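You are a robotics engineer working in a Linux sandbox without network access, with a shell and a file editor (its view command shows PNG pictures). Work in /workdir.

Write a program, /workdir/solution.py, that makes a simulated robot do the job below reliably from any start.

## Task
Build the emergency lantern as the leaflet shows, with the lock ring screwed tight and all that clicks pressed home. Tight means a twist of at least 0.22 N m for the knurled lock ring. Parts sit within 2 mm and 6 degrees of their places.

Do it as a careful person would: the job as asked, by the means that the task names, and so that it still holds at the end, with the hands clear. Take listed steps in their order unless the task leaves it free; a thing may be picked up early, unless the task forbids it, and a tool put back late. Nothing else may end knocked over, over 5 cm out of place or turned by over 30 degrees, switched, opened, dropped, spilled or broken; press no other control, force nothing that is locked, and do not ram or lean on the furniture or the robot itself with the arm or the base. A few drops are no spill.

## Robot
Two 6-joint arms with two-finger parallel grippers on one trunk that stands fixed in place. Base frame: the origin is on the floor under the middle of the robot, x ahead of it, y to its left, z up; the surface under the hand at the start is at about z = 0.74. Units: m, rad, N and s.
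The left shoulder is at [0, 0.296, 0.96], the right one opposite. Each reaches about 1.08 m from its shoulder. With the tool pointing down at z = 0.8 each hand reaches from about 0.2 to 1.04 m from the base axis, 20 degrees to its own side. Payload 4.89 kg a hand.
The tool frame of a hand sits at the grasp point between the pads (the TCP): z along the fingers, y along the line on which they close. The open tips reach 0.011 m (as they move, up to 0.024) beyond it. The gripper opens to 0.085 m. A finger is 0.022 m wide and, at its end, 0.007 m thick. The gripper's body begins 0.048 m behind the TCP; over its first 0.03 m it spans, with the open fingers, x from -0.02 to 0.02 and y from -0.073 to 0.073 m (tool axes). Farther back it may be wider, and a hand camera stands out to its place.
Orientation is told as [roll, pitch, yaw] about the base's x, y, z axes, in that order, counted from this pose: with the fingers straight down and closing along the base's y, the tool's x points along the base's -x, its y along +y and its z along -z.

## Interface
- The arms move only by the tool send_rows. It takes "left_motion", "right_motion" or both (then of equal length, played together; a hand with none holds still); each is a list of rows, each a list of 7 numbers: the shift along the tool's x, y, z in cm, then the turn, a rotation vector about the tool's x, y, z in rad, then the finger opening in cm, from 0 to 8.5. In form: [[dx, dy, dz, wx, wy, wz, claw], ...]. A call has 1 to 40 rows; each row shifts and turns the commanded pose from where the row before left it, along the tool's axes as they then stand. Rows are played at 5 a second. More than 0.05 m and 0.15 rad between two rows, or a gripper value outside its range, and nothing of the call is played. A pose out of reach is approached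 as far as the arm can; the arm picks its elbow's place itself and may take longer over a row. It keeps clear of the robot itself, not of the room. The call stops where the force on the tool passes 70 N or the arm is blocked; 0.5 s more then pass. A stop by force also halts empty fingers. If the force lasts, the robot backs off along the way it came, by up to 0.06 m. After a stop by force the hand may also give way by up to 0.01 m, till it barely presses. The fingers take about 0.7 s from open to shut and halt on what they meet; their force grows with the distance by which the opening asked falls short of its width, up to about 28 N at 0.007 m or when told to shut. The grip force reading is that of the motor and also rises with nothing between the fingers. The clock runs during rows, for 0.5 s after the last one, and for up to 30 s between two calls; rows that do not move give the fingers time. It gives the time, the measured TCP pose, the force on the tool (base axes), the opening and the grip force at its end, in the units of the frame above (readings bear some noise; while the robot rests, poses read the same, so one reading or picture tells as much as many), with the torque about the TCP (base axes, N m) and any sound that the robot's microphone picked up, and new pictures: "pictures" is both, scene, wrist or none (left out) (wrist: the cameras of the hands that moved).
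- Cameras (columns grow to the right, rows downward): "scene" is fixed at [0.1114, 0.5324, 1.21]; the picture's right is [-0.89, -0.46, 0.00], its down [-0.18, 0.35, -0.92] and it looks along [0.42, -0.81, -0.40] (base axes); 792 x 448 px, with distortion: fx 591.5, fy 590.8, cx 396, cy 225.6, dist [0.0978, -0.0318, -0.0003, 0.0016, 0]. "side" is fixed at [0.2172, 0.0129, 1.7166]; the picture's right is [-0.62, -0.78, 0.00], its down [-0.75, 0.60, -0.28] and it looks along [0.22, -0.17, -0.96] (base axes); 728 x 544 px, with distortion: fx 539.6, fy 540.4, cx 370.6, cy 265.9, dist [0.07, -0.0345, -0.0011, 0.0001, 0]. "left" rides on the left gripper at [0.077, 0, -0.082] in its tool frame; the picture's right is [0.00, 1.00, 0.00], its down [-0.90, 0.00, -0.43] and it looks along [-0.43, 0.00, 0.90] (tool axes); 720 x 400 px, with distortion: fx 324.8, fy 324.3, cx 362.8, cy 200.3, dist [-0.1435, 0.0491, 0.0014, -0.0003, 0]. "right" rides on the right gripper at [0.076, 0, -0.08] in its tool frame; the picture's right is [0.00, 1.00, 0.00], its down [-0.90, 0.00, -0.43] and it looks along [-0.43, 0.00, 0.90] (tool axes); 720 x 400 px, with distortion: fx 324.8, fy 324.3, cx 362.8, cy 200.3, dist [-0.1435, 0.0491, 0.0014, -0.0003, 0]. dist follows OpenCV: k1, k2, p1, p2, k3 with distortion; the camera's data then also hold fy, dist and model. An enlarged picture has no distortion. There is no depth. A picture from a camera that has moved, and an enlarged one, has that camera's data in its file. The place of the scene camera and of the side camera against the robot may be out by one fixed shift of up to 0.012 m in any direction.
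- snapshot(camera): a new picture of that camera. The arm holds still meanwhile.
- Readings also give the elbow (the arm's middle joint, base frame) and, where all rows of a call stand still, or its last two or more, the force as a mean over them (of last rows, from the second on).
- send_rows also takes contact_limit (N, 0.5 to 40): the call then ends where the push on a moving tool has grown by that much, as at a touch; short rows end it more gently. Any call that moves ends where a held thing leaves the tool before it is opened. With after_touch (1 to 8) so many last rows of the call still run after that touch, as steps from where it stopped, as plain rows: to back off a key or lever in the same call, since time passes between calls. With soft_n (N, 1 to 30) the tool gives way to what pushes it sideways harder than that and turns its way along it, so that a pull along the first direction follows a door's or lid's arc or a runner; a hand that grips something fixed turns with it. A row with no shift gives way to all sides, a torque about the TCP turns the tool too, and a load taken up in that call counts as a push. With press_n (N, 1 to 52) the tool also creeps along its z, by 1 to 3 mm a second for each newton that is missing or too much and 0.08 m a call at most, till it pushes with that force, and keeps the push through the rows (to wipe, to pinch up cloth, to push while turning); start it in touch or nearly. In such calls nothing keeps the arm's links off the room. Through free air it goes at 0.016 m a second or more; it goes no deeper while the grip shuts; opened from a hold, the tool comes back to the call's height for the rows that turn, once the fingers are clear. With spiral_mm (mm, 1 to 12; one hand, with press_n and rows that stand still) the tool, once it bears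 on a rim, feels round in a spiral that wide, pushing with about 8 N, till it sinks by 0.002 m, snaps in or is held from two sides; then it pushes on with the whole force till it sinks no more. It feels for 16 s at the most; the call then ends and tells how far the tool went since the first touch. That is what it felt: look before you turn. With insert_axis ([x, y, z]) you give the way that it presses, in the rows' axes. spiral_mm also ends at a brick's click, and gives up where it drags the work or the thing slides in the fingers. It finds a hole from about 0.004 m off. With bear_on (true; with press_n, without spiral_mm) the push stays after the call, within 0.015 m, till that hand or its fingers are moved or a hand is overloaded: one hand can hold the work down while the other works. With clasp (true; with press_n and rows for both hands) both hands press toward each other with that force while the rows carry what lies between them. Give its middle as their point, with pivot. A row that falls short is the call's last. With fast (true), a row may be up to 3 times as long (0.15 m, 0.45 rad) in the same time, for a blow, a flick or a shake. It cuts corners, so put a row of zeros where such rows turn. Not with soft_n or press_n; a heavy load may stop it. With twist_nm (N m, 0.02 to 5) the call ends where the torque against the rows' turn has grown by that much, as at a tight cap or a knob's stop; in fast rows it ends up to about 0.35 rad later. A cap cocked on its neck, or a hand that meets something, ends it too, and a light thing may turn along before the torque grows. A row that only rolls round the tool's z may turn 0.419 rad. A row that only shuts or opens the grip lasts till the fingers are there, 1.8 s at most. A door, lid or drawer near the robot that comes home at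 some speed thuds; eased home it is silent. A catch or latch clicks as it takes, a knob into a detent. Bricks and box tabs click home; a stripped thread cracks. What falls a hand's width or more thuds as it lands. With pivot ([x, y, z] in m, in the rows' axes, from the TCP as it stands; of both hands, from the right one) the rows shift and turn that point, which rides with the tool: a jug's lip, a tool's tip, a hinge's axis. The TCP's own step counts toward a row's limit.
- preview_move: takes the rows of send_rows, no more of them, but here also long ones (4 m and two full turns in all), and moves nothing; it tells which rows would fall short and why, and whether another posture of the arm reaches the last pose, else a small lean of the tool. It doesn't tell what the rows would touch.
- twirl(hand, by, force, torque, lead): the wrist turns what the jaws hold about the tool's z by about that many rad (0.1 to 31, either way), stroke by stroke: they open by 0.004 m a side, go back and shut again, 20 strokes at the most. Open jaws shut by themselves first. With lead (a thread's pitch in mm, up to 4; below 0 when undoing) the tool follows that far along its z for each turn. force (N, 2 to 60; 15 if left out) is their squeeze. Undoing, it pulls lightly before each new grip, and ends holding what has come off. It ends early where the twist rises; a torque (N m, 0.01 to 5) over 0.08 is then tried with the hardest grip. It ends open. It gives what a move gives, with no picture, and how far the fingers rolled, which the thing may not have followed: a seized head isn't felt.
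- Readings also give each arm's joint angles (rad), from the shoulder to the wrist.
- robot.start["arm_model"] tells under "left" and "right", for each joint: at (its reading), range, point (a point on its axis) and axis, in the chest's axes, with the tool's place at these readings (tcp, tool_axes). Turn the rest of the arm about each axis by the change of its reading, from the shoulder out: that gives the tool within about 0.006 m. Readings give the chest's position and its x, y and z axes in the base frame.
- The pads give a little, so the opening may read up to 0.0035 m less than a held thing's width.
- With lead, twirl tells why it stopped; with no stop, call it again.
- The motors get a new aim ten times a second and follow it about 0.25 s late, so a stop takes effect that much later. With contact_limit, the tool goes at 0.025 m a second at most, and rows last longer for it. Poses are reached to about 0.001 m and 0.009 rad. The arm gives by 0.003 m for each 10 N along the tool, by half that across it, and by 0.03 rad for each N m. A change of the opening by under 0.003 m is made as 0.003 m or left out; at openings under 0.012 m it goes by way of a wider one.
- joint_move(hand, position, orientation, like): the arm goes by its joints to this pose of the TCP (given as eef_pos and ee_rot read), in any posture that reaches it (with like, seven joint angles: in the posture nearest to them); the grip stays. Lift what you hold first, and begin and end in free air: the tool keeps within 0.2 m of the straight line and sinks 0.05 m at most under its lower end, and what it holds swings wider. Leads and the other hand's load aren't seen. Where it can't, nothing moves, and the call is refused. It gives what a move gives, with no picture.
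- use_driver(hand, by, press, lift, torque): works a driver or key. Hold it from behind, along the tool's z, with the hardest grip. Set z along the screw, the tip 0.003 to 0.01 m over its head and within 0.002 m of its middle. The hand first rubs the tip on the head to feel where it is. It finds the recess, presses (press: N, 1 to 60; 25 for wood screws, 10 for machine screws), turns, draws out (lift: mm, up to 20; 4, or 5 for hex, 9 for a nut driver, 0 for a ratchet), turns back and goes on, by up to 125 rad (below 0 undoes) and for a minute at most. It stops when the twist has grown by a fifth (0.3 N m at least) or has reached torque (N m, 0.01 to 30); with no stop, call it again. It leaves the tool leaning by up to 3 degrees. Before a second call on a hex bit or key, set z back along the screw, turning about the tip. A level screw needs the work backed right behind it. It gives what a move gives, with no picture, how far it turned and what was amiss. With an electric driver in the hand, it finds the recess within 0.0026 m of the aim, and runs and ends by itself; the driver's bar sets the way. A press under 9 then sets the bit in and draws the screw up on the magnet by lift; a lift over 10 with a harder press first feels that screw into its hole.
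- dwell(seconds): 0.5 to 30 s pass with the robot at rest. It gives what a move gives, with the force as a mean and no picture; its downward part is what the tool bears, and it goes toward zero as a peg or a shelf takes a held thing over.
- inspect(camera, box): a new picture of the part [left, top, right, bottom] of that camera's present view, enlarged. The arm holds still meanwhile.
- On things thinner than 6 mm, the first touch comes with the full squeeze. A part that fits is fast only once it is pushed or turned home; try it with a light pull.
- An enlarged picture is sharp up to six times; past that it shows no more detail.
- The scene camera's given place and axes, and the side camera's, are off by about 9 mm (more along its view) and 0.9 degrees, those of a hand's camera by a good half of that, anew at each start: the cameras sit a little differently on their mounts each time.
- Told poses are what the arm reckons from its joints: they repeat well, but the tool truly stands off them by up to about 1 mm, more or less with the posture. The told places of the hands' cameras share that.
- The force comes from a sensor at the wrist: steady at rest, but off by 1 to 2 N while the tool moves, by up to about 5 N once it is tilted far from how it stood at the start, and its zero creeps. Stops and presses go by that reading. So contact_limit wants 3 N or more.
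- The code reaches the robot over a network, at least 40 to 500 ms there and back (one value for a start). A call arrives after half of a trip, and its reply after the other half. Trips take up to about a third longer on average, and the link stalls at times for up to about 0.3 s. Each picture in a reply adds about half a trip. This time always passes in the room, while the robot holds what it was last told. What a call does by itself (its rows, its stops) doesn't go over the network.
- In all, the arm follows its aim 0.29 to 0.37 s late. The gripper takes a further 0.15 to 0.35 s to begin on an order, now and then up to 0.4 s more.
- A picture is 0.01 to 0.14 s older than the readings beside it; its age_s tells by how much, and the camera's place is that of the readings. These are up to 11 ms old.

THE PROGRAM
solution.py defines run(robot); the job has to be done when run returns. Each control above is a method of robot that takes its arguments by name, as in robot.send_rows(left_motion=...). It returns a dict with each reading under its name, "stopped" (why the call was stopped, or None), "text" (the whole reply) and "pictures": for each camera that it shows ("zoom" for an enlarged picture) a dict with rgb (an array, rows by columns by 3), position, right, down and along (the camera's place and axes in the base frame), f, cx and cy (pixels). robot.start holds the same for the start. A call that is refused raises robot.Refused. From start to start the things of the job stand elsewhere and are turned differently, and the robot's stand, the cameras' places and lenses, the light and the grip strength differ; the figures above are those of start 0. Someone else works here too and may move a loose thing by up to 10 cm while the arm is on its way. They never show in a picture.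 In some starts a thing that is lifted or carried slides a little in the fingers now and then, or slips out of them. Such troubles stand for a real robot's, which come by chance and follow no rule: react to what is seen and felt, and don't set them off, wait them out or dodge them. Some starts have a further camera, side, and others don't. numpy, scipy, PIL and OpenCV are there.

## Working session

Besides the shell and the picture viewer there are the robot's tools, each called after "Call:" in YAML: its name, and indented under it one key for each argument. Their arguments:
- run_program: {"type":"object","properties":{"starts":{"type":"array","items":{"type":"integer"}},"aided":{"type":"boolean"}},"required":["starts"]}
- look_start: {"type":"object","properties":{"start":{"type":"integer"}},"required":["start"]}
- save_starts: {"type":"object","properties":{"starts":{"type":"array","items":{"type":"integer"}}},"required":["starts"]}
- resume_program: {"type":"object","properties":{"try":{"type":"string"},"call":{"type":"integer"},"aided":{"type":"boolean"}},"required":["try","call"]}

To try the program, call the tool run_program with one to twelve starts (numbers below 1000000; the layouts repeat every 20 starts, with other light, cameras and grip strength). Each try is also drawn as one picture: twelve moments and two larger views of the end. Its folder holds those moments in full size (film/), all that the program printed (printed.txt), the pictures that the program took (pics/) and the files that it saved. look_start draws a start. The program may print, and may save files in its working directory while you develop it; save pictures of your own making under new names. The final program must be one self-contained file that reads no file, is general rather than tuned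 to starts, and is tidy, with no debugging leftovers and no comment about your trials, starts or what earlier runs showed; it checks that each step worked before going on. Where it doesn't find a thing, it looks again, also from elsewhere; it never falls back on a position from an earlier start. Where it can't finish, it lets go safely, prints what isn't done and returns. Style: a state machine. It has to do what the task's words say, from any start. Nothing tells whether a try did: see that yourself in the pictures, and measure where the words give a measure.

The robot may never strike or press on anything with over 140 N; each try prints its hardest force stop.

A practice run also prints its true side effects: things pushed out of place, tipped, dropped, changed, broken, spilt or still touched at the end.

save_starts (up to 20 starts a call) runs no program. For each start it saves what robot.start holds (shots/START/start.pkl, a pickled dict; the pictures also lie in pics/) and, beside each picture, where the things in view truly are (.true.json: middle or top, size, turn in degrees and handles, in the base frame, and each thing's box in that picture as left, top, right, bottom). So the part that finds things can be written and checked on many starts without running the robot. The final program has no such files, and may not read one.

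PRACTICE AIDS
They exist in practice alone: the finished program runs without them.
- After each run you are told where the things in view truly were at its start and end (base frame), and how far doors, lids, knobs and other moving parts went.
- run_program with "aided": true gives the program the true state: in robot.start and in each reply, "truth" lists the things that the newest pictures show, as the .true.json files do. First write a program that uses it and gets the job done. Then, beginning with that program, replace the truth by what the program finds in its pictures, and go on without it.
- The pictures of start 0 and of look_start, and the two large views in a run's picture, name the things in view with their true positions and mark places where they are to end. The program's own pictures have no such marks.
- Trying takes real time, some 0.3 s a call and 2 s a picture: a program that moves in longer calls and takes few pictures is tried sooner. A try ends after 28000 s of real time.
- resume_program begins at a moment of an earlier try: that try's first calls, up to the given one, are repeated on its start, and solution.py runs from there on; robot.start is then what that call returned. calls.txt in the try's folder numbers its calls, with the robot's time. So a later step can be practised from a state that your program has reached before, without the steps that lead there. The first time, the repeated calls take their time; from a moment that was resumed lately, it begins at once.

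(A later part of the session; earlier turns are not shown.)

```bash
cd /workdir; cat src/a_geometry.py src/b_shapes.py
```

```text
"""Builds the emergency lantern of the leaflet.

The hand cameras are calibrated on the finger pads, the parts are found by fitting their
shapes to the pictures, and each part is taken with a grip that also suits its seat.
Lengths are metres, except in the shape and grip tables, which are millimetres.
"""
import re
from collections import Counter
from dataclasses import dataclass
from functools import cached_property, lru_cache
from itertools import product

import cv2
import numpy as np
from scipy.spatial import ConvexHull
from scipy.spatial.transform import Rotation

MM = 1e-3
UP = np.array([0., 0., 1.])
TOOL_DOWN = np.diag([-1., 1., -1.])
TABLE = 0.74
BOARD_TOP = TABLE + 6 * MM
WIDE_OPEN = 85 * MM


class Trouble(Exception):
    """A step did not work; the state machine decides how to go on."""


class Missing(Trouble):
    """A part is not where it was thought to be."""

    def __init__(self, part):
        super().__init__(f'the {part.name} is not where it was')
        self.part = part


def first(entry):
    return entry[0]


# ---------------------------------------------------------------- poses

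def turn(vector):
    return cv2.Rodrigues(np.asarray(vector, float))[0]


def turn_vector(R):
    return Rotation.from_matrix(R).as_rotvec()


def pose(position=(0, 0, 0), R=np.eye(3)):
    T = np.eye(4)
    T[:3, :3], T[:3, 3] = R, position
    return T


def twist(T):
    return np.r_[T[:3, 3], turn_vector(T[:3, :3])]


def spin(angle):
    return pose(R=turn([0, 0, angle]))


def hand_down(position, yaw=0.):
    return pose(position, turn(yaw * UP) @ TOOL_DOWN)


def shifted(T, shift):
    T = T.copy()
    T[..., :3, 3] += shift
    return T


def raised(T, height):
    return shifted(T, height * UP)


def inverse(T):
    return np.linalg.inv(T)


def apply(T, points):
    return np.asarray(points) @ T[:3, :3].T + T[:3, 3]


def norm(v):
    return np.sqrt(np.einsum('...i,...i', v, v))


def unit(v):
    return v / np.maximum(norm(v), 1e-12)[..., None]


def swing(a, b):
    """The shortest turn that takes the unit vector a to b, as a rotation vector."""
    axis = np.cross(a, b)
    if norm(axis) < 1e-9:
        return np.zeros(3) if np.dot(a, b) > 0 else np.pi * unit(np.cross(a, np.roll(a, 1) + [0, 1e-3, 0]))
    return unit(axis) * np.arctan2(norm(axis), np.dot(a, b))


def lean_and_yaw(R):
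    """Splits R into a lean of its z axis and a yaw: R = turn(lean) @ turn(yaw * UP)."""
    lean = swing(UP, R[:, 2])
    level = turn(-lean) @ R
    return lean, np.arctan2(level[1, 0], level[0, 0])


def wrapped(angle):
    return (angle + np.pi) % (2 * np.pi) - np.pi


def apart(A, B):
    """The distance and the angle between two poses."""
    return norm(A[:3, 3] - B[:3, 3]), norm(turn_vector(A[:3, :3].T @ B[:3, :3]))


# ---------------------------------------------------------------- meshes

def rect(width, depth, radius=0, x=0, y=0):
    corners = []
    for k, (sx, sy) in enumerate(((1, 1), (-1, 1), (-1, -1), (1, -1))):
        for a in (np.linspace(0, np.pi / 2, 6) + k * np.pi / 2 if radius else [0]):
            corners.append((x + sx * (width / 2 - radius) + radius * np.cos(a),
                            y + sy * (depth / 2 - radius) + radius * np.sin(a)))
    return np.array(corners)


def circle(radius, x=0, y=0, n=32):
    a = np.arange(n) * 2 * np.pi / n
    return np.stack([x + radius * np.cos(a), y + radius * np.sin(a)], 1)


def loft(*levels, capped=True):
    """A solid through a list of (outline, height)."""
    rings = [np.column_stack([outline, np.broadcast_to(z, len(outline))]) for outline, z in levels]
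    if capped:
        first, last = (np.broadcast_to(r.mean(0), r.shape) for r in (rings[0], rings[-1]))
        rings = [first] + rings + [last]
    return np.array(rings)


def box(width, depth, bottom, top, x=0, y=0, radius=0):
    outline = rect(width, depth, radius, x, y)
    return loft((outline, bottom), (outline, top))


def lathe(*profile, x=0, y=0, n=32, capped=True):
    return loft(*[(circle(r, x, y, n), z) for r, z in profile], capped=capped)


def socket(outer, inner, bottom, top, floor, x=0, y=0, lead=1.2):
    wall, hole = rect(*outer, 0, x, y), rect(*inner, 0, x, y)
    mouth = rect(inner[0] + 2 * lead, inner[1] + 2 * lead, 0, x, y)
    return loft((wall, bottom), (wall, top), (mouth, top), (hole, top - lead), (hole, floor))


def facing(solid):
    """Lays a solid down so that its height points to the front (-y) and its y points up."""
    return np.stack([solid[..., 0], -solid[..., 2], solid[..., 1]], -1)


class Mesh:
    """Solids (in millimetres), each with the tone that it shows in a picture."""

    def __init__(self, solids):
        points, quads, edges, sides, owner = [], [], [], [], []
        for k, (solid, _) in enumerate(solids):
            levels, around, _ = solid.shape
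            v = np.arange(levels * around).reshape(levels, around) + sum(map(len, points))
            w = np.roll(v, -1, 1)
            f = np.arange((levels - 1) * around).reshape(-1, around) + len(owner)
            quads.append(np.stack([v[:-1], w[:-1], w[1:], v[1:]], -1).reshape(-1, 4))
            edges += [np.stack([v[:-1], w[:-1]], -1), np.stack([v[:-1], v[1:]], -1)]
            sides += [np.stack([f, np.roll(f, 1, 0)], -1), np.stack([np.roll(f, 1, 1), f], -1)]
            points.append(solid.reshape(-1, 3) * MM)
            owner += [k] * f.size
        self.tones = [tone for _, tone in solids]
        self.owner = np.array(owner)
        self.points, self.quads = np.vstack(points), np.vstack(quads)
        corners = self.points[self.quads]
        cross = np.cross(corners[:, 2] - corners[:, 0], corners[:, 3] - corners[:, 1])
        self.areas, self.normals, self.centres = norm(cross) / 2, unit(cross), corners.mean(1)
        edges, sides = (np.vstack([a.reshape(-1, 2) for a in group]) for group in (edges, sides))
        bend = (self.normals[sides[:, 0]] * self.normals[sides[:, 1]]).sum(1)
        real = (norm(self.points[edges[:, 0]] - self.points[edges[:, 1]]) > 2e-5) & (bend < 0.9999)
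        self.edges, self.sides, self.sharp = edges[real], sides[real], bend[real] < 0.85
        halves = np.vstack([self.quads[:, [0, 1, 2]], self.quads[:, [0, 2, 3]]])
        a, b, c = self.points[halves.T]
        real = norm(np.cross(b - a, c - a)) > 1e-8
        self.triangles, self.triangle_face = halves[real], np.tile(np.arange(len(self.quads)), 2)[real]
        self.middle = (self.points.min(0) + self.points.max(0)) / 2
        self.radius = norm(self.points - self.middle).max()

    def fronts(self, eye):
        return ((eye - self.centres) * self.normals).sum(1) > 0

    @lru_cache(None)
    def cloud(self, spacing=3 * MM):
        """Points all over the surface, edges and corners included."""
        found = []
        for a, b, c, d in self.points[self.quads]:
            s, t = (np.linspace(0, 1, int(np.ceil(max(norm(p), norm(q)) / spacing)) + 1)
                    for p, q in ((b - a, c - d), (d - a, c - b)))
            s, t = s[:, None, None], t[:, None]
            found.append(((a + (b - a) * s) * (1 - t) + (d + (c - d) * s) * t).reshape(-1, 3))
        found = np.vstack(found)
        return found[np.unique(np.round(found / spacing * 2.5), axis=0, return_index=True)[1]]

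    @cached_property
    def spots(self):
        """Points inside the faces that have a known tone, and the face of each."""
        weight = self.areas / np.sqrt(np.bincount(self.owner, self.areas))[self.owner]
        weight = np.cumsum(weight * np.array([tone is not None for tone in self.tones])[self.owner])
        k = np.arange(360 if weight[-1] else 0)
        face = np.searchsorted(weight, (k + 0.5) / 360 * weight[-1])
        s, t = (0.12 + 0.76 * (k[:, None] * step % 1) for step in (0.7549, 0.5698))
        a, b, c, d = self.points[self.quads[face].T]
        return (a + (b - a) * s) * (1 - t) + (d + (c - d) * s) * t, face


# ---------------------------------------------------------------- shapes
# A part's frame is that of its seat: x along the lantern toward the relay, y to the back, z up.

def chassis_shape():
    step = rect(131.8, 51.6, 6.6)
    solids = [box(138, 58, 0, 7.5, radius=9.7),
              loft((step, 7.5), (step, 11.4), (rect(128.7, 48.5, 5.1), 13)),
              socket((57.4, 25.4), (53, 21), 13, 22.9, 13.1, -26.1, 11),
              socket((34.9, 30.8), (28.8, 24.8), 13, 29.9, 25, 36.1, 7)]
    solids += [box(6.5, 8.2, 13, 31, x, -8) for x in (-51.4, -0.8)]
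    return [(solid, 'dark') for solid in solids]


def battery_shape():
    return [(box(51.8, 19.7, 0, 35.8), 'blue'), (facing(box(41.6, 20, 9.85, 9.9, 0, 21)), 'label')]


def card_shape():
    solids = [(box(50, 1.6, 0, 42), 'red'), (facing(box(11.8, 9.8, 0.8, 3, -12, 30)), 'dark'),
              (facing(box(11.3, 10.8, 0.8, 5.3, 11.5, 28.5, 1.5)), 'dark')]
    return solids + [(facing(lathe((3.1, 0.8), (3.1, 5), x=x, y=16.7, n=12)), None) for x in (-7, 1)]


def blade(width, length, x, y):
    full = rect(0.8, width, 0, x, y)
    return loft((rect(0.8, width - 3, 0, x, y), -length), (full, 1.5 - length), (full, 0)), None


def relay_shape():
    return [(box(27.8, 23.7, 0, 26), 'dark')] + [blade(6.3, 12, x, y) for x in (-7.5, 7.5) for y in (-6, 6)]


def shell_shape():
    def wall(width, depth, radius):
        outline = rect(width, depth, radius)
        slots = [(x + dx, -depth / 2) for x in (-30.15, 30.15) for dx in (-14.5, -13.21, -13.2, 13.2, 13.21, 14.5)]
        return np.vstack([outline[:18], slots, outline[18:]])
    top = np.r_[[57.8] * 18, [57.8, 56.5, 27.7, 27.7, 56.5, 57.8] * 2, [57.8] * 6]
    outer, inner = wall(138.2, 58, 9.8), wall(132.4, 52.2, 6.9)
    return [(loft((inner, 0), (outer, 0), (outer, top), (inner, top), (inner, 0), capped=False), 'green')]


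def panel_shape(*rounds):
    solids = [(box(31, 1.85, 0, 32, 0, y), 'dark') for y in (-2.68, 2.68)] + [(box(25.2, 3.5, 2.2, 31.95), 'dark')]
    return solids + [(facing(lathe((r, a), (r, b), y=16, n=20)), tone) for r, a, b, tone in rounds]


def rocker_shape():
    return panel_shape((8, -8.95, -3.6, 'dark'), (10.4, 3.6, 5.3, 'dark'), (7.25, 5.3, 7.8, 'red'))


def jack_shape():
    return panel_shape((5.1, -8.8, -3.6, 'metal'), (7.7, 3.6, 5.6, 'metal'), (3.1, 5.6, 5.65, 'dark'))


def deck_shape():
    collar = lathe((25.2, 7.9), (25.2, 16.4), (24.5, 17), (23.9, 15), (18.8, 15), (17.5, 13.7), (17.5, 8))
    solids = [(box(138, 58, 0, 7.9, radius=9.5), 'green'), (collar, 'green'),
              (socket((13.8, 34.2), (9.5, 29.9), 7.9, 27.2, 22.2, -43.35), 'dark'),
              (lathe((3, 10.3), (3, 18.4), (2, 19.4), x=42.25, n=12), None),
              (lathe((5.2, 7.9), (5.2, 10.1), x=42.25, n=6), None)]
    return solids + [(socket((13.4, 17.6), (8.6, 12.6), 7.9, 17.9, 8.1, x), 'green') for x in (-61.4, 61.4)]


def diode_shape():
    return [(lathe((17.1, 0), (17.1, 18)), 'grey'), (lathe((9.1, 18), (9.1, 22.8), (7.9, 24), n=24), 'grey'),
            (lathe((5.5, 24), (5.2, 24.6), (3, 25.3), n=16), 'yellow')]


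def reflector_shape():
    return [(lathe((9.75, 0), (18.05, 0), (18.05, 18), (16.9, 18), (9.75, 7.4), (9.75, 0), capped=False), None)]


def dome_shape():
    a = np.linspace(0, np.pi / 2, 7)
    shoulder = zip(13 + 8.4 * np.cos(a), 46.4 + 7.5 * np.sin(a))
    return [(lathe((23.4, 0), (23.4, 2.5), (21.4, 2.5), *shoulder), 'white')]


def ring_shape():
    profile = (26.3, 0), (29, 0), (29, 12), (28, 13), (21.9, 13), (21.9, 11.5), (26.3, 11.5), (26.3, 0)
    return [(lathe(*profile, capped=False), 'dark')]


def fuse_shape():
    return [(box(8.6, 29.1, 0, 21.4), 'yellow')] + [blade(8.25, 12.9, 0, y) for y in (-8.15, 8.15)]


def knob_shape():
    return [(lathe((3.1, 9), (3.1, 0), (8.85, 0), (8.85, 14.1), (8, 15), n=24), 'orange')]


def handle_shape():
    def bar(length, depth, height, radius, chamfer):
        ends = (chamfer, -length / 2), (0, chamfer - length / 2), (0, length / 2 - chamfer), (chamfer, length / 2)
        return loft(*[(rect(height - 2 * cut, depth - 2 * cut, radius - cut, -90.7), x) for cut, x in ends])[..., ::-1] * [1, 1, -1]

    legs = [box(7.6, 11.4, 0, 85.4, x, radius=0.8) for x in (-61.2, 61.2)]
    return [(solid, 'dark') for solid in legs + [bar(130.3, 11.4, 11.2, 2, 1.8), bar(67.3, 13.7, 12.5, 3, 0.3)]]


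def tip_of(opening):
    """How far the finger tips stand out beyond the TCP."""
    return np.sqrt(0.0575 ** 2 - (opening / 2 - 0.0057) ** 2) - 0.0335


def pads_shape():
    """The finger pads of the wide open gripper, in the tool's frame."""
    tip, length = tip_of(0.0851) / MM, 37.6
    outline = np.vstack([rect(22, 2 * length, 4.3, 0, tip - length)[:12], [(-11, tip - length), (11, tip - length)]]) - [0.55, 0.1]
    layers = (43.05, 44.55), (44.55, 49.7), (-44.55, -43.05), (-49.7, -44.55)
    return [(facing(loft((outline, a), (outline, b))), None) for a, b in layers]


@lru_cache(None)
def gripper_mesh(opening_mm):
    """The gripper as blocks in the tool's frame."""
    def link(a, b, half_width, half_thickness):
        along = unit(np.subtract(b, a))
        across = np.array([-along[1], along[0]]) * half_thickness
        a, b = a - 0.7 * half_thickness * along, b + 0.7 * half_thickness * along
        outline = np.array([a - across, b - across, b + across, a + across])
        return loft((outline, -half_width), (outline, half_width))[..., [2, 0, 1]]
    y, tip, share = opening_mm / 2, tip_of(opening_mm * MM) / MM, opening_mm / 85
    knuckle, heel, crank = (y + 8, tip - 42), (y + 27, tip - 49), (55 + 13 * share, -62 - 24 * share)
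    finger = [box(22, 7.5, tip - 38, tip, 0, y + 3.75), box(22, 6, tip - 38, tip - 6, 0, y + 10.5),
              link(knuckle, heel, 14, 6.5), link((11, -77), knuckle, 19.5, 6), link(heel, crank, 13, 6.5)]
    body = [loft((rect(40, 84), -102), (rect(40, 84), -78), (rect(40, 42), -48)),
            lathe((39, -150), (39, -101), n=12), box(60, 34, -128, -82, 68), box(26, 36, -121, -82, -44)]
    return Mesh([(solid, None) for solid in finger + [solid * [-1, -1, 1] for solid in finger] + body])
```

```bash
cd /workdir; cat src/b_table.py; cat dev/hooks.py dev/build.sh
```

```text
# ---------------------------------------------------------------- parts

SIDES = {'bottom': (0, 0, -1), 'top': (0, 0, 1), 'front': (0, -1, 0), 'back': (0, 1, 0), 'left': (-1, 0, 0), 'right': (1, 0, 0)}
FLANKS = 'front', 'back', 'left', 'right'
QUARTER_TURNS = Rotation.create_group('O').as_matrix().round()
ROUND = 0
X, Y, Z = range(3)


def lying(side, yaw):
    return turn(yaw * UP) @ turn(swing(np.array(SIDES[side], float), -UP))


@dataclass(eq=False)
class Part:
    name: str
    shape: list
    host: str = None  # the part that its seat is measured from
    seat: tuple = (0, 0, 0)
    entry: float = 0  # how far above its seat it can first touch the lantern
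    zones: tuple = ()  # (axis, middle, size) of the blocks that the pads may close on
    ways: int = 1  # how many ways round it fits its seat
    rests: tuple = ('bottom',)  # the sides that it is likely to lie on
    stands: tuple = ('bottom',)  # the sides that it may be set down on
    press: tuple = None  # for a part that clicks: the height of the face to press on, and the opening that suits it
    loose: float = 0  # how far above its seat it may rest before it is pressed or screwed home

    def __post_init__(self):
        self.mesh, self.tone = Mesh(self.shape), self.shape[0][1]
        self.seat, self.entry, self.loose = pose(np.array(self.seat) * MM), self.entry * MM, self.loose * MM
        self.telling = 0 if self.tone in ('white', 'grey', None) else 0.6  # how far its tone tells it from the table
        self.body = Mesh([entry for entry in self.shape if entry[1]] or self.shape)
        self.size = np.ptp(self.body.points, axis=0)
        self.middle = self.size[2] / 2 * UP
        hull = ConvexHull(self.body.points)
        self.hull, self.planes = self.body.points[hull.vertices] - self.middle, hull.equations
        count = self.ways or 24
        self.symmetries = np.array([spin(2 * np.pi * k / count) for k in range(count)])
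        turns = []
        for R in QUARTER_TURNS:
            if abs(abs(R) @ self.size - self.size).max() < 4.5 * MM and not any(self.same_way(R, other) for other in turns):
                turns.append(R)
        self.lookalikes = [pose(self.middle, R) @ pose(-self.middle) for R in turns]

    def same_way(self, A, B, limit=0.2):
        """Whether two rotations leave the part the same way round."""
        x, _, z = (A[:3, :3] * B[:3, :3]).sum(0)
        return min(z, {ROUND: 1, 1: x, 2: abs(x)}[self.ways]) > np.cos(limit)

    def alike(self, A, B):
        near = norm(apply(A, self.middle) - apply(B, self.middle)) < 3 * MM
        return near and any(self.same_way(A, B @ alike) for alike in self.lookalikes)

    def overlaps(self, T, things):
        """Whether one of the things, other than a stand, reaches well into the part."""
        for mesh, other in (thing for thing in things if thing[0] not in STANDS):
            cores = [mesh.middle] * (4 if mesh.radius < 0.045 else 0)
            points = apply(inverse(T) @ other, np.vstack([mesh.cloud(), *cores]))
            points = points[norm(points - self.middle) < self.mesh.radius]
            if ((points @ self.planes[:, :3].T + self.planes[:, 3]).max(1) < -3.5 * MM).sum() > 3:
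                return True
        return False

    def height_lying(self, R):
        """How high its middle is over what it lies on."""
        return -((self.mesh.points - self.middle) @ R[2]).min()

    def placed(self, spot, R):
        return pose(spot + self.height_lying(R) * UP, R) @ pose(-self.middle)

    def rest_of(self, T):
        return max(SIDES, key=lambda side: -T[2, :3] @ SIDES[side])

    def level(self, T):
        """T's rotation with the lean taken out."""
        return turn(swing(T[:3, :3] @ SIDES[self.rest_of(T)], -UP)) @ T[:3, :3]

    @lru_cache(None)
    def level_turns(self, rests):
        """Rotations that cover the ways in which the part may lie on these sides, save those that look alike."""
        same = [T[:3, :3] for T in self.lookalikes if abs(T[:3, :3]) @ self.size @ self.size > 0.995 * self.size @ self.size]
        count = int(np.clip(self.mesh.radius / (1.5 * MM), 12, 36))
        turns = []
        for R in (lying(side, yaw) for side in rests for yaw in np.arange(2 * count) * np.pi / count):
            if not any(self.same_way(R @ alike, other, 0.02) for alike in same for other in turns):
                turns.append(R)
        return turns

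    @cached_property
    def grips(self):
        """All ways to hold the part: the tool's poses in its frame, the widths held, and how poor each hold is."""
        found = []
        for axis, middle, size in self.zones:
            middle, size = np.array(middle) * MM, np.array(size) * MM
            width, face = size[axis], np.where(np.arange(3) == axis, 0, size)
            face = (np.mgrid[:16, :16].reshape(2, -1).T / 16 - 15 / 32) @ np.delete(np.diag(face), axis, 0)
            for degrees in range(0, 360, 15):
                y = np.eye(3)[axis]
                z = turn(np.radians(degrees) * y) @ -np.eye(3)[X if axis == Z else Z]
                R = np.column_stack([np.cross(y, z), y, z])
                (u, _, v), cloud = (face @ R).T, (self.mesh.cloud(1.5 * MM) - middle) @ R
                beside = abs(cloud[:, 1]) - width / 2
                shares = [0, -0.5, 0.5] if degrees % 90 == 0 or self.ways == ROUND else np.linspace(-0.9, 0.9, 9)
                for aside in np.array(shares) * (u.max() + 4 * MM):
                    off = abs(cloud[:, 0] - aside)
                    lanes = ((off < 12 * MM) & (beside > 0.3 * MM) & (beside < 20 * MM), -0.8 * MM), \
                        ((off < 21 * MM) & (beside > 0.3 * MM), 36 * MM), (off < 45 * MM, 52 * MM)
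                    deepest = min(v.max() + 3 * MM, *(cloud[lane, 2].min(initial=1) + room for lane, room in lanes))
                    for depth in np.arange(deepest, v.min() + 3 * MM, -max(1.3 * MM, np.ptp(v) / 16)):
                        touched = face[(abs(u - aside) < 10.5 * MM) & (v < depth - 0.3 * MM) & (v > depth - 36 * MM)]
                        if len(touched) / 256 * size.prod() / width > 20 * MM ** 2:
                            spread = np.sqrt(touched.var(0).sum())
                            lever = norm((middle + touched.mean(0) - self.middle)[:2])
                            cost = (3 * MM / spread) ** 2 + lever / 0.06 + abs(aside) / 0.05
                            G = pose(middle + R @ [aside, 0, depth - tip_of(width)], R)
                            found += [(G @ spin(half), width, cost) for half in (0, np.pi)[:1 + (self.ways == 1)]]
        return [np.array(column) for column in zip(*found)]

    def pinches(self, T):
        """Like grips, but across any corners of the part as it lies at T: enough to shift it, though not to fit it."""
        found = []
        for yaw, lean in product(np.radians(range(0, 360, 10)), np.radians(np.arange(-60, 61, 7.5))):
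            R = T[:3, :3].T @ turn(yaw * UP) @ turn([0, lean, 0]) @ TOOL_DOWN
            across, (u, y, v) = (self.mesh.points - self.middle) @ R[:, 1], ((self.body.cloud() - self.middle) @ R).T
            width = 2 * MM * np.ceil(np.ptp(across) / (2 * MM) - 0.2)
            for aside in (0, -4 * MM, 4 * MM):
                touch = max(v[(abs(u - aside) < 9.5 * MM) & (side > side.max() - 2.5 * MM)].min(initial=1) for side in (y, -y))
                for depth in np.arange(2.5, 14, 1.2) * MM if width < 0.078 and touch < 1 else ():
                    tcp = R @ [aside, (across.min() + across.max()) / 2, touch + depth - tip_of(width)]
                    found.append((pose(self.middle + tcp, R), width, (6 * MM / depth) ** 2 + abs(aside) / 0.01))
        return [np.array(column) for column in zip(*found)]


def round_part(radius, bottom, top):
    return dict(zones=((Y, (0, 0, (bottom + top) / 2), (6, 2 * radius, top - bottom)),), ways=ROUND, stands=('bottom', 'front'))


def block_zones(middle, size):
    return (X, middle, size), (Y, middle, size)


PANEL = dict(entry=30, zones=block_zones((0, 0, 16), (31, 7.2, 32)), rests=('bottom', 'front', 'back'), stands=('bottom', 'front', 'back'))
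BOARD = Part('board', [(box(270, 230, 0, 6), 'wood')], ways=2)
CASE = Part('case', [(box(138, 58, 0, 65.7, radius=9.7), 'green')], ways=2)
PARTS = {part.name: part for part in (
    Part('chassis', chassis_shape(), zones=((Y, (-26.1, 11, 18), (57.4, 25.4, 9.8)), *block_zones((36.1, 7, 21.5), (34.9, 30.8, 16.8)))),
    Part('battery', battery_shape(), 'chassis', (-26.1, 11, 13.1), 10, block_zones((0, 0, 17.9), (51.8, 19.7, 35.8)), stands=tuple(SIDES)),
    Part('card', card_shape(), 'chassis', (-26.1, -8, 13), 18,
         (*block_zones((0, 0, 21), (50, 1.6, 42)), (X, (11.5, -3.05, 28.5), (11.3, 4.5, 10.8))), stands=()),
    Part('relay', relay_shape(), 'chassis', (36.1, 7, 25), 17, block_zones((0, 0, 13), (27.8, 23.7, 26)), 2, FLANKS + ('bottom',), FLANKS, (26, 0), 6),
    Part('shell', shell_shape(), 'chassis', (0, 0, 7.5), 48, ((Y, (0, 0, 28.9), (32, 58, 57.8)),), stands=('bottom', 'top', 'back'), press=(57.8, 48), loose=1.5),
    Part('rocker', rocker_shape(), 'shell', (-30.15, -27.55, 26), **PANEL),
    Part('jack', jack_shape(), 'shell', (30.15, -27.55, 26), **PANEL),
    Part('deck', deck_shape(), 'shell', (0, 0, 57.8), 5,
         ((Y, (0, 0, 4), (110, 58, 7.9)), *block_zones((-43.35, 0, 17.6), (13.8, 34.2, 19.2))), press=(16.6, 36), loose=1.5),
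    Part('diode', diode_shape(), 'deck', (0, 0, 8), 9, **round_part(17.1, 0, 18)),
    Part('reflector', reflector_shape(), 'deck', (0, 0, 26), 8, **round_part(18.05, 0, 18)),
    Part('dome', dome_shape(), 'deck', (0, 0, 15), 30, **round_part(21.4, 2.5, 46)),
    Part('ring', ring_shape(), 'deck', (0, 0, 8.2), 61, **round_part(29, 0, 12), loose=4.5),
    Part('fuse', fuse_shape(), 'deck', (-43.35, 0, 22.2), 18, (*block_zones((0, 0, 10.7), (8.6, 29.1, 21.4)), (Z, (0, 0, 4.25), (4, 21, 34.3))), 2,
         ('left', 'right', 'bottom'), ('left', 'right'), (21.4, 0), 6),
    Part('knob', knob_shape(), 'deck', (42.25, 0, 10.5), 9, **round_part(8.95, 0, 14), press=(15, 0), loose=2),
    Part('handle', handle_shape(), 'deck', (0, 0, 8.1), 10, ((Y, (0, 0, 90.7), (67.3, 13.7, 11.6)), (X, (61.2, 0, 55), (7.6, 11.4, 60))), 2,
         stands=('front',), press=(97.3, 0), loose=2),
)}
EASIEST_FIRST = 'deck shell handle chassis battery card dome ring knob fuse diode relay rocker jack reflector'.split()
LAMP_PARTS = 'deck handle dome ring knob fuse diode reflector'.split()

# The grey stands on the right and on the left board.
STANDS = (Mesh([(solid, None) for solid in (box(35, 15.5, 6, 20, -108, -70), box(18, 14, 6, 16, 120, -61.4), box(18, 14, 6, 16, 120, 61.4))]),
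          Mesh([(solid, None) for solid in (box(30, 33, 6, 19.5, -95, -72.5), box(9, 7, 6, 20, -13, -19.5), box(9, 7, 6, 20, -13, -70.5),
                                            *(socket((14.5, 39), (9.5, 34), 6, 10, 6, -95, y, 0.1) for y in (65, -5.5)))]))




# ======== dev hooks
import pickle as _pk, os as _os, time as _time, io as _io
np.set_printoptions(suppress=True,linewidth=200,precision=1)
_D=dict(calls=0,n=0,job=None,truth={},t0=_time.time())
_log=open('log.txt','a',buffering=1); _print=print
def say(*a): _print(f"[{_D['calls']}]",*a,file=_log)
def print(*a): say('PRINT',*a); _print(*a)
def _f(v,n=1): return '['+' '.join('0' if abs(x)<.5*10**-n else f'{x:.{n}f}' for x in v)+']'
def _tw(T): return _f(np.r_[T[:3,3]*1000,np.degrees(turn_vector(T[:3,:3]))])
def _truth(name,T):
    t=[v for k,v in _D['truth'].items() if name in k.split()]
    if not t or T is None: return ''
    t=t[0]; return f"terr {_f((apply(T,PARTS[name].mesh.middle)-t['centre'])*1000,0)} tilt {np.degrees(np.arccos(min(1,T[2,2]))):.0f}/{t['tilt']} yaw {np.degrees(np.arctan2(T[1,0],T[0,0])):.0f}/{t['yaw']}"
def note(kind,*a):
    if kind=='plan':
        p=a[0]; tilt=lambda T:np.degrees(np.arccos(np.clip(-(T@p.grip)[2,2],-1,1)))
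        say(f"plan {p.arm.name} {p.purpose} cost {p.cost:.1f} w {p.width*1000:.0f} gap {p.gap*1000:.0f}/{p.room*1000:.0f} tilt {tilt(p.origin):.0f}/{tilt(p.place):.0f} grip {(p.grip[:3,3]*1000).round(1)}")
    elif not a or isinstance(a[0],str) and len(a)<3: say(kind,*a)
    elif isinstance(a[0],str):
        name,score,T,views=a[:4]; s=''
        if len(a)>4 and T is not None:
            F=a[5] if len(a)>5 else pose(apply(a[4],PARTS[name].mesh.middle)); s=f'moved {_tw(inverse(F)@T@inverse(a[4])@F)}'
        say(kind,name,f'{score:.2f}',s,_truth(name,T))
        if views and KEEP and (T is not None or kind=='find'):
            things=_D['job'].bench.things(name)
            _pk.dump(dict(truth=dict(_D['truth']),built=list(_D['job'].bench.built),name=name,T=T,before=a[4] if len(a)>4 else None,poses=dict(_D['job'].bench.poses),boards=_D['job'].bench.boards,
                views=[dict(jpg=cv2.imencode('.jpg',v.rgb,[1,97])[1],f=v.f,c=v.centre,tool=v.tool,width=v.width,mount=v.camera.mount,grey=v.camera.grey,held=[(_D['job'].part.name,h[1]) for h in v.hand[1:]]) for v in views]),open(f"v{_D['calls']:04d}_{kind}_{name}.pkl",'wb'))
    else:
        T,arm=a[:2]; r=arm.link.reply; d=arm.tool
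        say(kind,'off',_f((d-T)[:3,3]*1000),_f(np.degrees(turn_vector(d[:3,:3]@T[:3,:3].T))),'F',_f(arm.reading('wrist_force'),0),f'w {arm.width*1000:.1f}',('TOUCH' if 'as was asked' in (r['stopped'] or '') else (r['stopped'] or '')[:120]),*a[2:])
_view=View.__init__
def _vi(self,rgb,f,centre,tool,width,camera,held=()): _view(self,rgb,f,centre,tool,width,camera,held); self.width=width
View.__init__=_vi
_call=Link.call
def _c(self,control,**k):
    if _D['calls']>1400 or _time.time()-_D['t0']>CAP: raise SystemExit('dev cap')
    _D['calls']+=1; r=_call(self,control,**k)
    for t in r.get('truth',[]) if control=='inspect' else []: _D['truth'][t['name']]=t
    for l in r['text'].split('\n'):
        if any(w in l.lower() for w in('sound','click','thud','heard','slid','fell','short','crack','leant','stopped')) and 'as was asked' not in l: say('   >>',l[:200])
    if VERBOSE: open('replies.txt','a').write(f"#{_D['calls']} {control} { {a:b for a,b in k.items() if 'motion' not in a} }\n{r['text']}\n")
    return r
Link.call=_c
class _P(_pk.Pickler):
    def persistent_id(self,o):
        if isinstance(o,Part): return ('part',o.name)
        if isinstance(o,Trouble): return ('none',)
        if isinstance(o,Link): return ('link',)
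        if isinstance(o,View): return ('none',)
        if isinstance(o,np.ndarray) and o.size>100000: return ('shape',o.shape)
    def reducer_override(self,o):
        if type(o).__name__ in globals() and type(o) is globals()[type(o).__name__] and type(o).__name__ in('Job','Handling','Workshop','Bench','Arm','Camera','Plan','Imprint'):
            return dict,(),None,None,iter([('__cls',type(o).__name__),*o.__dict__.items()])
        return NotImplemented
def _revive(o,memo):
    if id(o) in memo: return memo[id(o)]
    if type(o) is dict and '__cls' in o:
        n=memo[id(o)]=object.__new__(globals()[o['__cls']]); n.__dict__.update({k:_revive(v,memo) for k,v in o.items() if k!='__cls'}); return n
    if type(o) is Counter: return o
    if type(o) in(list,tuple): n=memo[id(o)]=type(o)(_revive(v,memo) for v in o); return n
    return o
def _wrap(name):
    f=getattr(Job,name)
    def g(self):
        _D['job']=self; say('==',name,self.part.name if self.part else '',f"clock {self.shop.link.reply['clock']:.0f} real {_time.time()-_D['t0']:.0f} cpu {_time.process_time():.0f} rss {__import__('resource').getrusage(0).ru_maxrss//1024}",
            )
        with open(f"s{_D['calls']:04d}_{name}.pkl",'wb') as o: _P(o).dump((self,name,_D['calls']))
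        if (name,self.part and self.part.name)==STOP: return None
        return f(self)
    g.__name__=name; setattr(Job,name,g)
for _n in STATES:
    if hasattr(Job,_n): _wrap(_n)
_run=run
def run(robot):
    _D['t0']=_time.time()
    for t in robot.start.get('truth',[]): _D['truth'][t['name']]=t
    if not RESUME: return _run(robot)
    link=Link(robot)
    class U(_pk.Unpickler):
        def persistent_load(self,p): return PARTS[p[1]] if p[0]=='part' else link if p[0]=='link' else None if p[0]=='none' else np.zeros(p[1],np.uint8)
    job,name,_D['calls']=U(open(RESUME,'rb')).load(); job=_revive(job,{}); _D['job']=job
    for a in job.shop.arms:
        if abs(a.limits[5,1])<3: a.limits=a.limits+[-.15,.15]; a.limits[2,0],a.limits[4]=.15,(.3,np.pi-.3)
    job.shop.link.latched=False
    if not hasattr(job,'visits'):
        job.visits,job.trouble=Counter(),None
        for a in job.shop.arms: a.span=0
    if 'experiment' in globals(): return experiment(job)
    job.run(getattr(job,STATE or name))
#!/bin/bash
# build.sh final | build.sh [STOP=state,part] [RESUME=path] [EXP=file] [KEEP=0] [VERBOSE=1]
cd /workdir
if [ "$1" = final ]; then cat src/*.py | grep -v '^\s*note(' > solution.py; python3 -m py_compile solution.py; exit; fi
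STOP=; STATE=; RESUME=; EXP=; KEEP=1; VERBOSE=0; CAP=2700
for a in "$@"; do eval "$a"; done
[ -n "$RESUME" ] && RESUME=$(realpath $RESUME)
{ echo "import os; os.environ.setdefault('OMP_NUM_THREADS','1'); os.environ.setdefault('OPENBLAS_NUM_THREADS','1')"; cat src/*.py; echo; echo "STOP=tuple('$STOP'.split(',')); RESUME='$RESUME'; STATE='$STATE'; KEEP=$KEEP; VERBOSE=$VERBOSE; CAP=$CAP"
echo "STATES='calibrate survey find locate pick set_down found_base insert fasten verify recover find_lantern examine finish'.split()"; cat dev/hooks.py; [ -n "$EXP" ] && cat $EXP; } > solution.py
python3 -m py_compile solution.py
```

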